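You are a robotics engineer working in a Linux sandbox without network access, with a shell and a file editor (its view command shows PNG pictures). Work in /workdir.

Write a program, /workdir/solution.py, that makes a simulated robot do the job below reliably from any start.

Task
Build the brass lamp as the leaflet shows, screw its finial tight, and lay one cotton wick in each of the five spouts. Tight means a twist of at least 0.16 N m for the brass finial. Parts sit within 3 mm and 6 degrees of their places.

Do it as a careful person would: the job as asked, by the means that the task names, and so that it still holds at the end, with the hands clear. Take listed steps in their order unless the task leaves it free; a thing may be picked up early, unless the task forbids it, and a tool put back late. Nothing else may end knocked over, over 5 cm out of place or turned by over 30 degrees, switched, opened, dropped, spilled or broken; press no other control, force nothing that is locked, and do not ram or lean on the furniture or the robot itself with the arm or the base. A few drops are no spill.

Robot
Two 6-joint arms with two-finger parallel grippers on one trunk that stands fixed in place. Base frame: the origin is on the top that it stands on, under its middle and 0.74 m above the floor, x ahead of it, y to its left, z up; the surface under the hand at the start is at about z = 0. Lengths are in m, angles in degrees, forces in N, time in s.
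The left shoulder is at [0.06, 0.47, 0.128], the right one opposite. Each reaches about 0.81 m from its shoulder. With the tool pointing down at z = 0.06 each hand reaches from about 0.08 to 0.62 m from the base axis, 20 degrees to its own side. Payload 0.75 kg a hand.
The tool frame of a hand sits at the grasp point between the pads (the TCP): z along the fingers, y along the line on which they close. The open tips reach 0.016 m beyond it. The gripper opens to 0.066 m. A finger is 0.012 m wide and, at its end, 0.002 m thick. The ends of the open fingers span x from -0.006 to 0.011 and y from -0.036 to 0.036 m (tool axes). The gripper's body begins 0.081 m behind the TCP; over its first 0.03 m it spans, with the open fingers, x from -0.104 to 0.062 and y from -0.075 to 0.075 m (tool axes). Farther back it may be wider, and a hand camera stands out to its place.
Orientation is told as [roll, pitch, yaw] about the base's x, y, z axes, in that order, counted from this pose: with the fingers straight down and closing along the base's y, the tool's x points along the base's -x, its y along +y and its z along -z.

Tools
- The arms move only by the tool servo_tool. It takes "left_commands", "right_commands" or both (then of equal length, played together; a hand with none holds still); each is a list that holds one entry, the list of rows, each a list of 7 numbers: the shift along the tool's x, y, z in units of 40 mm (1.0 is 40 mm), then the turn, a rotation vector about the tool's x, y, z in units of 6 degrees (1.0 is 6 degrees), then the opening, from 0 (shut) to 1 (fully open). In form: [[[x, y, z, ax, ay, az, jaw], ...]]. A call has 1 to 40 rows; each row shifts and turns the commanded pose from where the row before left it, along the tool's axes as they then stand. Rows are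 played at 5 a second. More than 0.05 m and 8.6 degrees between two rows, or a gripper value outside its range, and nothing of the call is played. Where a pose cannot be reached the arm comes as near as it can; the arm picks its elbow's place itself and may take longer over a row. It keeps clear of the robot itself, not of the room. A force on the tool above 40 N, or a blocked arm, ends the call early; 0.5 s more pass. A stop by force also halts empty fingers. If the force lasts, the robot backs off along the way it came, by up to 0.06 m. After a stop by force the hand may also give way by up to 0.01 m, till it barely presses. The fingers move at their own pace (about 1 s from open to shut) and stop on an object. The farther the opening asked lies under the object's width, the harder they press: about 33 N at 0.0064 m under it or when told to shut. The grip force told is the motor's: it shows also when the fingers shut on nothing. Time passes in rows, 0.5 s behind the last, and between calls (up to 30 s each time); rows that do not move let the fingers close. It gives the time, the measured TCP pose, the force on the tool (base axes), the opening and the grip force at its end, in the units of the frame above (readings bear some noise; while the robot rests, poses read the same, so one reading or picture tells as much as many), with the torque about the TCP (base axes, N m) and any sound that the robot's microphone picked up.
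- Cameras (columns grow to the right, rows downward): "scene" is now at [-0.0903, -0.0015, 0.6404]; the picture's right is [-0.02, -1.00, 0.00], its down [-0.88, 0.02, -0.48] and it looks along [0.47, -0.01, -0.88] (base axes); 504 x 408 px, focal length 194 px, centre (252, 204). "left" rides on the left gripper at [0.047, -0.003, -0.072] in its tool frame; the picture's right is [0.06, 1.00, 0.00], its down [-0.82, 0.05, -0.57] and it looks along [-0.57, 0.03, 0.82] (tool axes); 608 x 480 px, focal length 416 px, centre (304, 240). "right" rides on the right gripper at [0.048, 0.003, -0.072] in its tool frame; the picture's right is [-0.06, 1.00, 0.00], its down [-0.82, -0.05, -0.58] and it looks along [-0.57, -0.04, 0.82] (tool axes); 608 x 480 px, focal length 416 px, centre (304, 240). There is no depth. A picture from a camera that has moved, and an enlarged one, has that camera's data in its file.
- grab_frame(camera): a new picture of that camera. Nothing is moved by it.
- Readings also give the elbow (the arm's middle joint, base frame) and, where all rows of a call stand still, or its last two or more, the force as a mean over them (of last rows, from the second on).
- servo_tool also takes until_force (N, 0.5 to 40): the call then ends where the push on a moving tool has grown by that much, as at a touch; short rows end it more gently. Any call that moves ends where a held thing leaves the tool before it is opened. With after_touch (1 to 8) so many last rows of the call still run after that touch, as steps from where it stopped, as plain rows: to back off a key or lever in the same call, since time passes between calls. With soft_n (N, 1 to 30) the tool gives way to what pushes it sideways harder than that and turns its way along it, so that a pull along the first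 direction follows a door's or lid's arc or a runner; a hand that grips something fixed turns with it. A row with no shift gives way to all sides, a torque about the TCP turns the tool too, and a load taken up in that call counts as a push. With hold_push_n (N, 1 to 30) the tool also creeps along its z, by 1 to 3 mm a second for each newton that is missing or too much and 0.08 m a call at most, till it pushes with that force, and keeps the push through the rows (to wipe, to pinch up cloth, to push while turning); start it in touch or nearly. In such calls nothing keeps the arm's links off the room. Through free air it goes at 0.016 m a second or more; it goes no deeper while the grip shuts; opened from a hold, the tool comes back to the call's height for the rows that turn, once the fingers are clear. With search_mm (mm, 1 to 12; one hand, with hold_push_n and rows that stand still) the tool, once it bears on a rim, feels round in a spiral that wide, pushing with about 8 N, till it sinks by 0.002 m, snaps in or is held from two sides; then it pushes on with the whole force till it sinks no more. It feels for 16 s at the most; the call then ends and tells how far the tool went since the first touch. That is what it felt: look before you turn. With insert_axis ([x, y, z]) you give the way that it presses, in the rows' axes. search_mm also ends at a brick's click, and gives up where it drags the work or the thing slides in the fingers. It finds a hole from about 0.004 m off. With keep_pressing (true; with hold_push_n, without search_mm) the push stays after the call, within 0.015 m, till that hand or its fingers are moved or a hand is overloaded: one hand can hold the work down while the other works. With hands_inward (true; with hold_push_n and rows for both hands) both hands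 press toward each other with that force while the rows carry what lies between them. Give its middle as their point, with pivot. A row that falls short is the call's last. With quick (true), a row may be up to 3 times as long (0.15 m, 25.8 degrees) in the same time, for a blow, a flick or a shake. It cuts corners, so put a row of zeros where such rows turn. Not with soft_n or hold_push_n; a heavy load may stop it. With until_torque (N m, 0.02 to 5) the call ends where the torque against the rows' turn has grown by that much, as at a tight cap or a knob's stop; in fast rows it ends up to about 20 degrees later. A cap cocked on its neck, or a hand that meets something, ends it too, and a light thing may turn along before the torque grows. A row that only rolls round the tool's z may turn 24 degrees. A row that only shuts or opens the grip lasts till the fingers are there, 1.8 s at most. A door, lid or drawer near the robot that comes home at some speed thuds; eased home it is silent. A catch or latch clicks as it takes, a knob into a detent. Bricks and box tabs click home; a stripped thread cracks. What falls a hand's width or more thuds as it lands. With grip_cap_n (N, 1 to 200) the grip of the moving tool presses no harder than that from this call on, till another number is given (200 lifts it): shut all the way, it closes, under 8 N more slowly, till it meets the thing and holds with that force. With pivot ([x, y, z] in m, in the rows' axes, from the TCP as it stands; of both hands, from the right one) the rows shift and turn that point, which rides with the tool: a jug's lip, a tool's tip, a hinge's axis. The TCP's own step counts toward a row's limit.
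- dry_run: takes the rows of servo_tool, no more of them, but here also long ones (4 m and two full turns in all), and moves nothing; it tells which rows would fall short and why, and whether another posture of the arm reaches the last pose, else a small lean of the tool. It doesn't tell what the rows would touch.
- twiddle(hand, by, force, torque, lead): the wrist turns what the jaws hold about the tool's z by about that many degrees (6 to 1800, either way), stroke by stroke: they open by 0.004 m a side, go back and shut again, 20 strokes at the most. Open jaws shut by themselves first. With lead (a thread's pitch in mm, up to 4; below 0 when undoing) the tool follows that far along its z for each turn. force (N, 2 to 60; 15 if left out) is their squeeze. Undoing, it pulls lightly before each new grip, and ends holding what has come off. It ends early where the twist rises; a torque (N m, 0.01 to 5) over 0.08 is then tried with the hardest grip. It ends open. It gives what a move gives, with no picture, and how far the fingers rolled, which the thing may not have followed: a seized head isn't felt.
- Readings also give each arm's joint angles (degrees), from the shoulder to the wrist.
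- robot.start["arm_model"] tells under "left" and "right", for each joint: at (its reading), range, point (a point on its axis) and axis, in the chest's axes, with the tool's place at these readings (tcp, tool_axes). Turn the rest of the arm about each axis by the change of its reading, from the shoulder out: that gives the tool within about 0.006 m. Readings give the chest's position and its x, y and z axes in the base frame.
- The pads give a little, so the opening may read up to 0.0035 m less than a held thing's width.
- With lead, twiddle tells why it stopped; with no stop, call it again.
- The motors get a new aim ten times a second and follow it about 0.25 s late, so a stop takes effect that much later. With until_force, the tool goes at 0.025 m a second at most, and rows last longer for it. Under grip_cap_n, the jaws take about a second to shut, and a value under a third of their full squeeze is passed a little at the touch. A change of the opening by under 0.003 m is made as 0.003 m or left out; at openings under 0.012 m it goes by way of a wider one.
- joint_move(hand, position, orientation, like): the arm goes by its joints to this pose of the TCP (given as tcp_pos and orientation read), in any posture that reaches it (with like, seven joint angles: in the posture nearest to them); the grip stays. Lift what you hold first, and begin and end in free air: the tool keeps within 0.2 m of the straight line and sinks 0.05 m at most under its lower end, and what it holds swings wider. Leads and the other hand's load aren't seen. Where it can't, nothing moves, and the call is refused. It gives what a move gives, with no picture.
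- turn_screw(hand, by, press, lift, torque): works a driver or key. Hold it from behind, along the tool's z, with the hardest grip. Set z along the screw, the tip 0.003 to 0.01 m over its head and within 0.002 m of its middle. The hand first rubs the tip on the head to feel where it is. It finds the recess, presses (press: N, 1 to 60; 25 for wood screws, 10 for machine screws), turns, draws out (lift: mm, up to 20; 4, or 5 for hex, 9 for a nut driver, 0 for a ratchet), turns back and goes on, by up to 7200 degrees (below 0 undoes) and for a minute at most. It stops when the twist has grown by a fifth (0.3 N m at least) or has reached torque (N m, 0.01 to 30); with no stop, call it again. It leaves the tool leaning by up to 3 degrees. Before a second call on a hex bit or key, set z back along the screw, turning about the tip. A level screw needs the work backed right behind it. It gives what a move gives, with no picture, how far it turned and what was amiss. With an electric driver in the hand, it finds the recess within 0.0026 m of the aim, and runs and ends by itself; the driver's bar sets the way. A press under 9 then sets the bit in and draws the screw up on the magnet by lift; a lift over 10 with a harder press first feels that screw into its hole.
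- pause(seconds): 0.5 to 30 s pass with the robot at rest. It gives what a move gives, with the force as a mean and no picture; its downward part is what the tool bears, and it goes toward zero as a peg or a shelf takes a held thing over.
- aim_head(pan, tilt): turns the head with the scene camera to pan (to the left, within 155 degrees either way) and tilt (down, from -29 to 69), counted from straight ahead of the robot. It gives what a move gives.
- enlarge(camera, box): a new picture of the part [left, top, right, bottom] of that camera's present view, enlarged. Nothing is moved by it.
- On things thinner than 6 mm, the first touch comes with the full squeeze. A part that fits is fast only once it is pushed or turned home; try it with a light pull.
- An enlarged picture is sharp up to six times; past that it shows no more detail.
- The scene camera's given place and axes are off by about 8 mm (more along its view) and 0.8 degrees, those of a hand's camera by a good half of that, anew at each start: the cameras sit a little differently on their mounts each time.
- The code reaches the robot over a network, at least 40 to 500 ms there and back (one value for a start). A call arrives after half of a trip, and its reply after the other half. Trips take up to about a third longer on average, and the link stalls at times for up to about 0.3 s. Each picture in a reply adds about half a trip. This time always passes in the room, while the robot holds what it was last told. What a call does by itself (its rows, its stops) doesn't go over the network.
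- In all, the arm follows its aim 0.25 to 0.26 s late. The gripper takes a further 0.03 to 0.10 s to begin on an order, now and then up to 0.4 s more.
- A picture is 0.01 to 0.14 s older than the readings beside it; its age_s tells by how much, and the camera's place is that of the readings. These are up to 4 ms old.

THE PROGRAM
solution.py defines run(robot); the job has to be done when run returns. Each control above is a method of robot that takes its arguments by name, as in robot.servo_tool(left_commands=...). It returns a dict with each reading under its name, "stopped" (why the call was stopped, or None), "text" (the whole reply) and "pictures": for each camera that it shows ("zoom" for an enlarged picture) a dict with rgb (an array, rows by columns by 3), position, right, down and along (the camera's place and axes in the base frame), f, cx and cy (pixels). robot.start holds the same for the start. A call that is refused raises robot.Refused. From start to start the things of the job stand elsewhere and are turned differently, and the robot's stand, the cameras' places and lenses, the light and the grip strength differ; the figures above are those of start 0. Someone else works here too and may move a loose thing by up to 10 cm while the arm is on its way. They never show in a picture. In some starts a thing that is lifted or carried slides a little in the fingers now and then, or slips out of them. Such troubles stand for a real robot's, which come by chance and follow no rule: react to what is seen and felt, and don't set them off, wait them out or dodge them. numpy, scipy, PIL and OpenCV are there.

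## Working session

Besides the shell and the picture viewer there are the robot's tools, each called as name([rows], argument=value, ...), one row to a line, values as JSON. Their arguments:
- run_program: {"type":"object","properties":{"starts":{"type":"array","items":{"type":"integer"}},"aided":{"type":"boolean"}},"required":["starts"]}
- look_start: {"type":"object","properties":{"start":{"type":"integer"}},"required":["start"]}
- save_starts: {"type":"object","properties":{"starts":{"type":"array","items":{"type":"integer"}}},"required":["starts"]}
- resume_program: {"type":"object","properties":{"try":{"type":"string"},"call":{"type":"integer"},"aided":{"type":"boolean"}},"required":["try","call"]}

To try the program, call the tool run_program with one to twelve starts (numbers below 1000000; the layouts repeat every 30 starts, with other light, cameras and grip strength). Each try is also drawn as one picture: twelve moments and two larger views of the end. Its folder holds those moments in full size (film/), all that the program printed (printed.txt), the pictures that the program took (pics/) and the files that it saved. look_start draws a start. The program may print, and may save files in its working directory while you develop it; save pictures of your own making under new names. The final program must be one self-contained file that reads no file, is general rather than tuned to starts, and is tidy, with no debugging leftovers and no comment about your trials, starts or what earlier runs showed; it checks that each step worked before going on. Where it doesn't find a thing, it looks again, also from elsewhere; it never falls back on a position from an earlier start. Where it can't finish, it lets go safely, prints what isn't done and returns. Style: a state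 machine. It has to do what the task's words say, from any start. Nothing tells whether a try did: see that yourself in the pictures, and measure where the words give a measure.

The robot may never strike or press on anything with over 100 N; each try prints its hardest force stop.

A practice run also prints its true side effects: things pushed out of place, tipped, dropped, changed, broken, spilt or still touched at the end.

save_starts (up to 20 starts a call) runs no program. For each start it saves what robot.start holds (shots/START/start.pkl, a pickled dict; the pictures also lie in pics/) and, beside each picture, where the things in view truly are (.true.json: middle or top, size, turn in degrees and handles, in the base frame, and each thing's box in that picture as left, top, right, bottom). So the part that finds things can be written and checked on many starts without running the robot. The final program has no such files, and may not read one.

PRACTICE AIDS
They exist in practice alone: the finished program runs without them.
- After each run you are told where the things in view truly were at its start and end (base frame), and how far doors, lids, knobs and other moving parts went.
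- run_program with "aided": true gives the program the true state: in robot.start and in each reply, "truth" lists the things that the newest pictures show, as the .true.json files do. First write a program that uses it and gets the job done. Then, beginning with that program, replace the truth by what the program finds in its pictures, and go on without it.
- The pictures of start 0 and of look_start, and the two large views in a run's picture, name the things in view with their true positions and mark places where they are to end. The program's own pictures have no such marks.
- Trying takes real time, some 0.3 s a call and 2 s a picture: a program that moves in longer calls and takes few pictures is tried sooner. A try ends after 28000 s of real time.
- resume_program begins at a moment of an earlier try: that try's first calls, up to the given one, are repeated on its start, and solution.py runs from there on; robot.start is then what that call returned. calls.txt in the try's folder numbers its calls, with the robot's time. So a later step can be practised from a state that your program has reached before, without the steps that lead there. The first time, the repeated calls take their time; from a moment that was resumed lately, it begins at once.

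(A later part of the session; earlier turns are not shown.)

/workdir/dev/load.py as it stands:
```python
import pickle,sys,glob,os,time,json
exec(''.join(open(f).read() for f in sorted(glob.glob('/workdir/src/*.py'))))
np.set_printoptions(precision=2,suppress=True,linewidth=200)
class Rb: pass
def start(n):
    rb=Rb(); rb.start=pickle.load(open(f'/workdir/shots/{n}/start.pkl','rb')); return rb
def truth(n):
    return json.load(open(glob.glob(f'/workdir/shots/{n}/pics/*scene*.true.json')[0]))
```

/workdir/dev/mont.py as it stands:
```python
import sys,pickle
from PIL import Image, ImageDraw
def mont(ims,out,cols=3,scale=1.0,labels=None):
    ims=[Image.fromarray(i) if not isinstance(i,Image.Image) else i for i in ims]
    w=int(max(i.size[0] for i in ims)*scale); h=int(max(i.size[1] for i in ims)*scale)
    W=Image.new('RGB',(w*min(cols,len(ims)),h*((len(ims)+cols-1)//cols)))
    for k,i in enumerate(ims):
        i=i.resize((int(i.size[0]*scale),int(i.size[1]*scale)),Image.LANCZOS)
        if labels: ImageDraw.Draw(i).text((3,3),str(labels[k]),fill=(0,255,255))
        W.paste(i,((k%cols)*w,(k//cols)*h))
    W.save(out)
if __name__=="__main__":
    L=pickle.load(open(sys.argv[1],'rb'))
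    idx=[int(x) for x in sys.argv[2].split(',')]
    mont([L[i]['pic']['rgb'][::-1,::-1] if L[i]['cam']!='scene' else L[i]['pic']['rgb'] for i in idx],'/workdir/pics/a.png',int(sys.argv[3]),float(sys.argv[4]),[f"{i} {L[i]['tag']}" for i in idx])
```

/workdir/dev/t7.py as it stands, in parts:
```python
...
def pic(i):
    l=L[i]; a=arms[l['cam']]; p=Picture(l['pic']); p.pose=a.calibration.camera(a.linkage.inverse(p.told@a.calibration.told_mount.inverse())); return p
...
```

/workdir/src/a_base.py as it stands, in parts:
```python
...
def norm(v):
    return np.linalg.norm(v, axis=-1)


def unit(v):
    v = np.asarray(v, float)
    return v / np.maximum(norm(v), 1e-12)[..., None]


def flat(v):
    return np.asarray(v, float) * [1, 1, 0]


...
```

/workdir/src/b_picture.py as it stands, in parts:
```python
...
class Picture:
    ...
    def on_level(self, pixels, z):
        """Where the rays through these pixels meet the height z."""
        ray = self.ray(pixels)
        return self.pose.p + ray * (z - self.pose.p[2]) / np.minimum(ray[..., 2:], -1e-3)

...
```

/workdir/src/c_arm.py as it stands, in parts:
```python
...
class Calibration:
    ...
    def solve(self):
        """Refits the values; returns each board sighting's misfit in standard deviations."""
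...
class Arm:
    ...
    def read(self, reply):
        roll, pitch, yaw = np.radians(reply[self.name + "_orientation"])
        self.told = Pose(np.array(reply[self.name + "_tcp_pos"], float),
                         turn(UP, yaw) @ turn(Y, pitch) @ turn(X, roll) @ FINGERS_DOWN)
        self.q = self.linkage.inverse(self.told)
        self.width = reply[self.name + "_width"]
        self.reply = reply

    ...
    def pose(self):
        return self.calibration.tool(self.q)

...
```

View /workdir/pics/a.png

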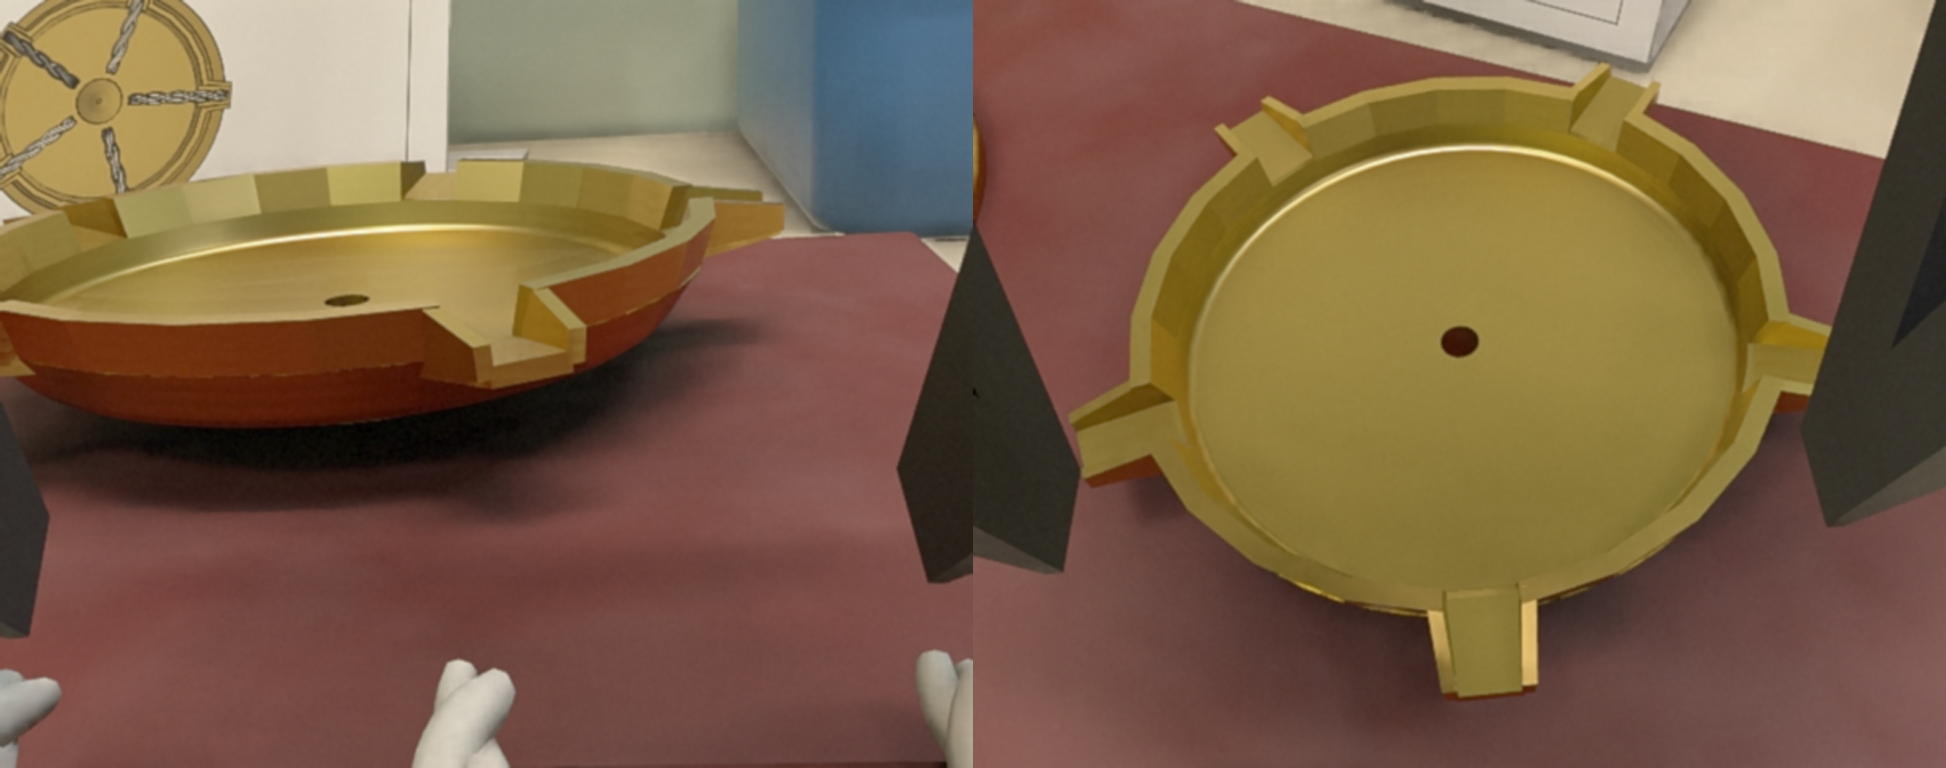

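```bash
cd /workdir/dev; cat > t11.py <<'E'
exec(open('/workdir/dev/t7.py').read().split("if __name__")[0])
A,B=pic(9),pic(11)
def px(u,off): return np.array([607,479])-((np.array(u)-[off,0]+0.5)/1.6-0.5)
def tri(a,b):
    r=[A.ray(px(a,0)),B.ray(px(b,973))]; M=[np.eye(3)-np.outer(x,x) for x in r]
    P=np.linalg.solve(M[0]+M[1],M[0]@A.pose.p+M[1]@B.pose.p); return P,norm(M[0]@(P-A.pose.p))*1000
c,e=tri((347,300),(1460,341)); print('hole',c*1000,e)
pts=dict(tipTL=((474,349),(1445,685)),tipTR=((585,326),(1537,683)),tipBL=((478,386),(1447,698)),tipFL=((490,365),(1457,696)),tipFR=((570,350),(1523,691)),rootTL=((425,310),(1429,611)),rootTR=((545,286),(1537,600)),rootFR=((516,337),(1521,587)),
 farTipTL=((783,204),(1830,330)))
P={k:tri(*v) for k,v in pts.items()}
d=unit(flat((P['tipTL'][0]+P['tipTR'][0])/2-c)); print(np.degrees(math.atan2(d[1],d[0])))
for k,(p,e) in P.items(): print(k,np.array([(p-c)@d,(p-c)@np.cross(UP,d),p[2]-0.012])*1000,e)
for k,u,z in(('rimout',(1130,350),.037),('rimin',(1152,335),.037),('rimout2',(1437,76),.037),('rimin2',(1437,90),.037),('ring',(1470,147),.0245),('seam',(1470,127),.030),('spfloor',(1483,590),0.030),('spfloor2',(1295,168),0.030)):
    p=B.on_level(px(u,973),z); print(k,norm(flat(p-c))*1000)
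E
python t11.py
```

```text
hole [ 254.28 -201.89   24.03] 0.009124493797065465
-151.9144622908008
tipTL [67.88 -6.57 22.4 ] 0.07183383393554954
tipTR [69.07  6.57 22.97] 0.028752153679071944
tipBL [68.51 -6.66 18.35] 0.06130733350508942
tipFL [69.01 -5.16 20.59] 0.05534262410086843
tipFR [69.27  4.47 20.6 ] 0.03434189721280944
rootTL [57.35 -8.02 24.67] 0.10064512273183746
rootTR [57.27  7.77 24.9 ] 0.2360743525505924
rootFR [52.02  5.85 17.61] 0.15827325885452428
farTipTL [14.94 67.65 20.93] 4.275066033534784
rimout 57.75900847891159
rimin 53.98309194864722
rimout2 58.448085855455915
rimin2 54.23419622081271
ring 50.05420856212748
seam 50.3028983479151
spfloor 52.11817006032086
spfloor2 52.82934966712887
```

```bash
cd /workdir; df -h . | tail -1; du -sh runs/007_start0/*; ls runs/007_start0/pics | head -12; ls runs/007_start0/pics | wc -l; head -20 runs/007_start0/calls.txt | cut -c1-200; cat runs/007_start0/pics/$(ls runs/007_start0/pics | grep json | sed -n 5p)
```

```text
/dev/vda        252G  1.9G   80G   3% /
8.0K	runs/007_start0/calls.txt
2.2M	runs/007_start0/film
1.2M	runs/007_start0/film.png
81M	runs/007_start0/log.pkl
35M	runs/007_start0/pics
0	runs/007_start0/printed.txt
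8.0K	runs/007_start0/solution.py
000_left.json
000_left.png
000_right.json
000_right.png
000_scene.json
000_scene.png
007_scene.json
007_scene.png
008_zoom.json
008_zoom.png
009_zoom.json
009_zoom.png
200
1 0.8 s servo_tool
2 3.0 s servo_tool
3 3.8 s servo_tool
4 5.7 s servo_tool
5 6.8 s aim_head
6 6.9 s grab_frame
7 7.0 s enlarge
8 7.1 s enlarge
9 7.2 s enlarge
10 7.3 s enlarge
11 8.1 s servo_tool
12 8.2 s grab_frame
13 9.4 s servo_tool
14 9.5 s grab_frame
15 10.5 s servo_tool
16 10.6 s grab_frame
17 11.6 s servo_tool
18 11.7 s grab_frame
19 13.3 s servo_tool
20 16.5 s servo_tool
{"position": [-0.0845, -0.0054, 0.6464], "right": [-0.0711, -0.9975, 0.0], "down": [-0.8362, 0.0596, -0.5451], "along": [0.5438, -0.0388, -0.8383], "f": 518.7, "cx": 256.0, "cy": 122.7, "age_s": 0.028}
```

```bash
cd /workdir/dev; python mont.py ../runs/006_start0/log.pkl 2,3,4,5 2 1.2
```

```text
(no output)
```

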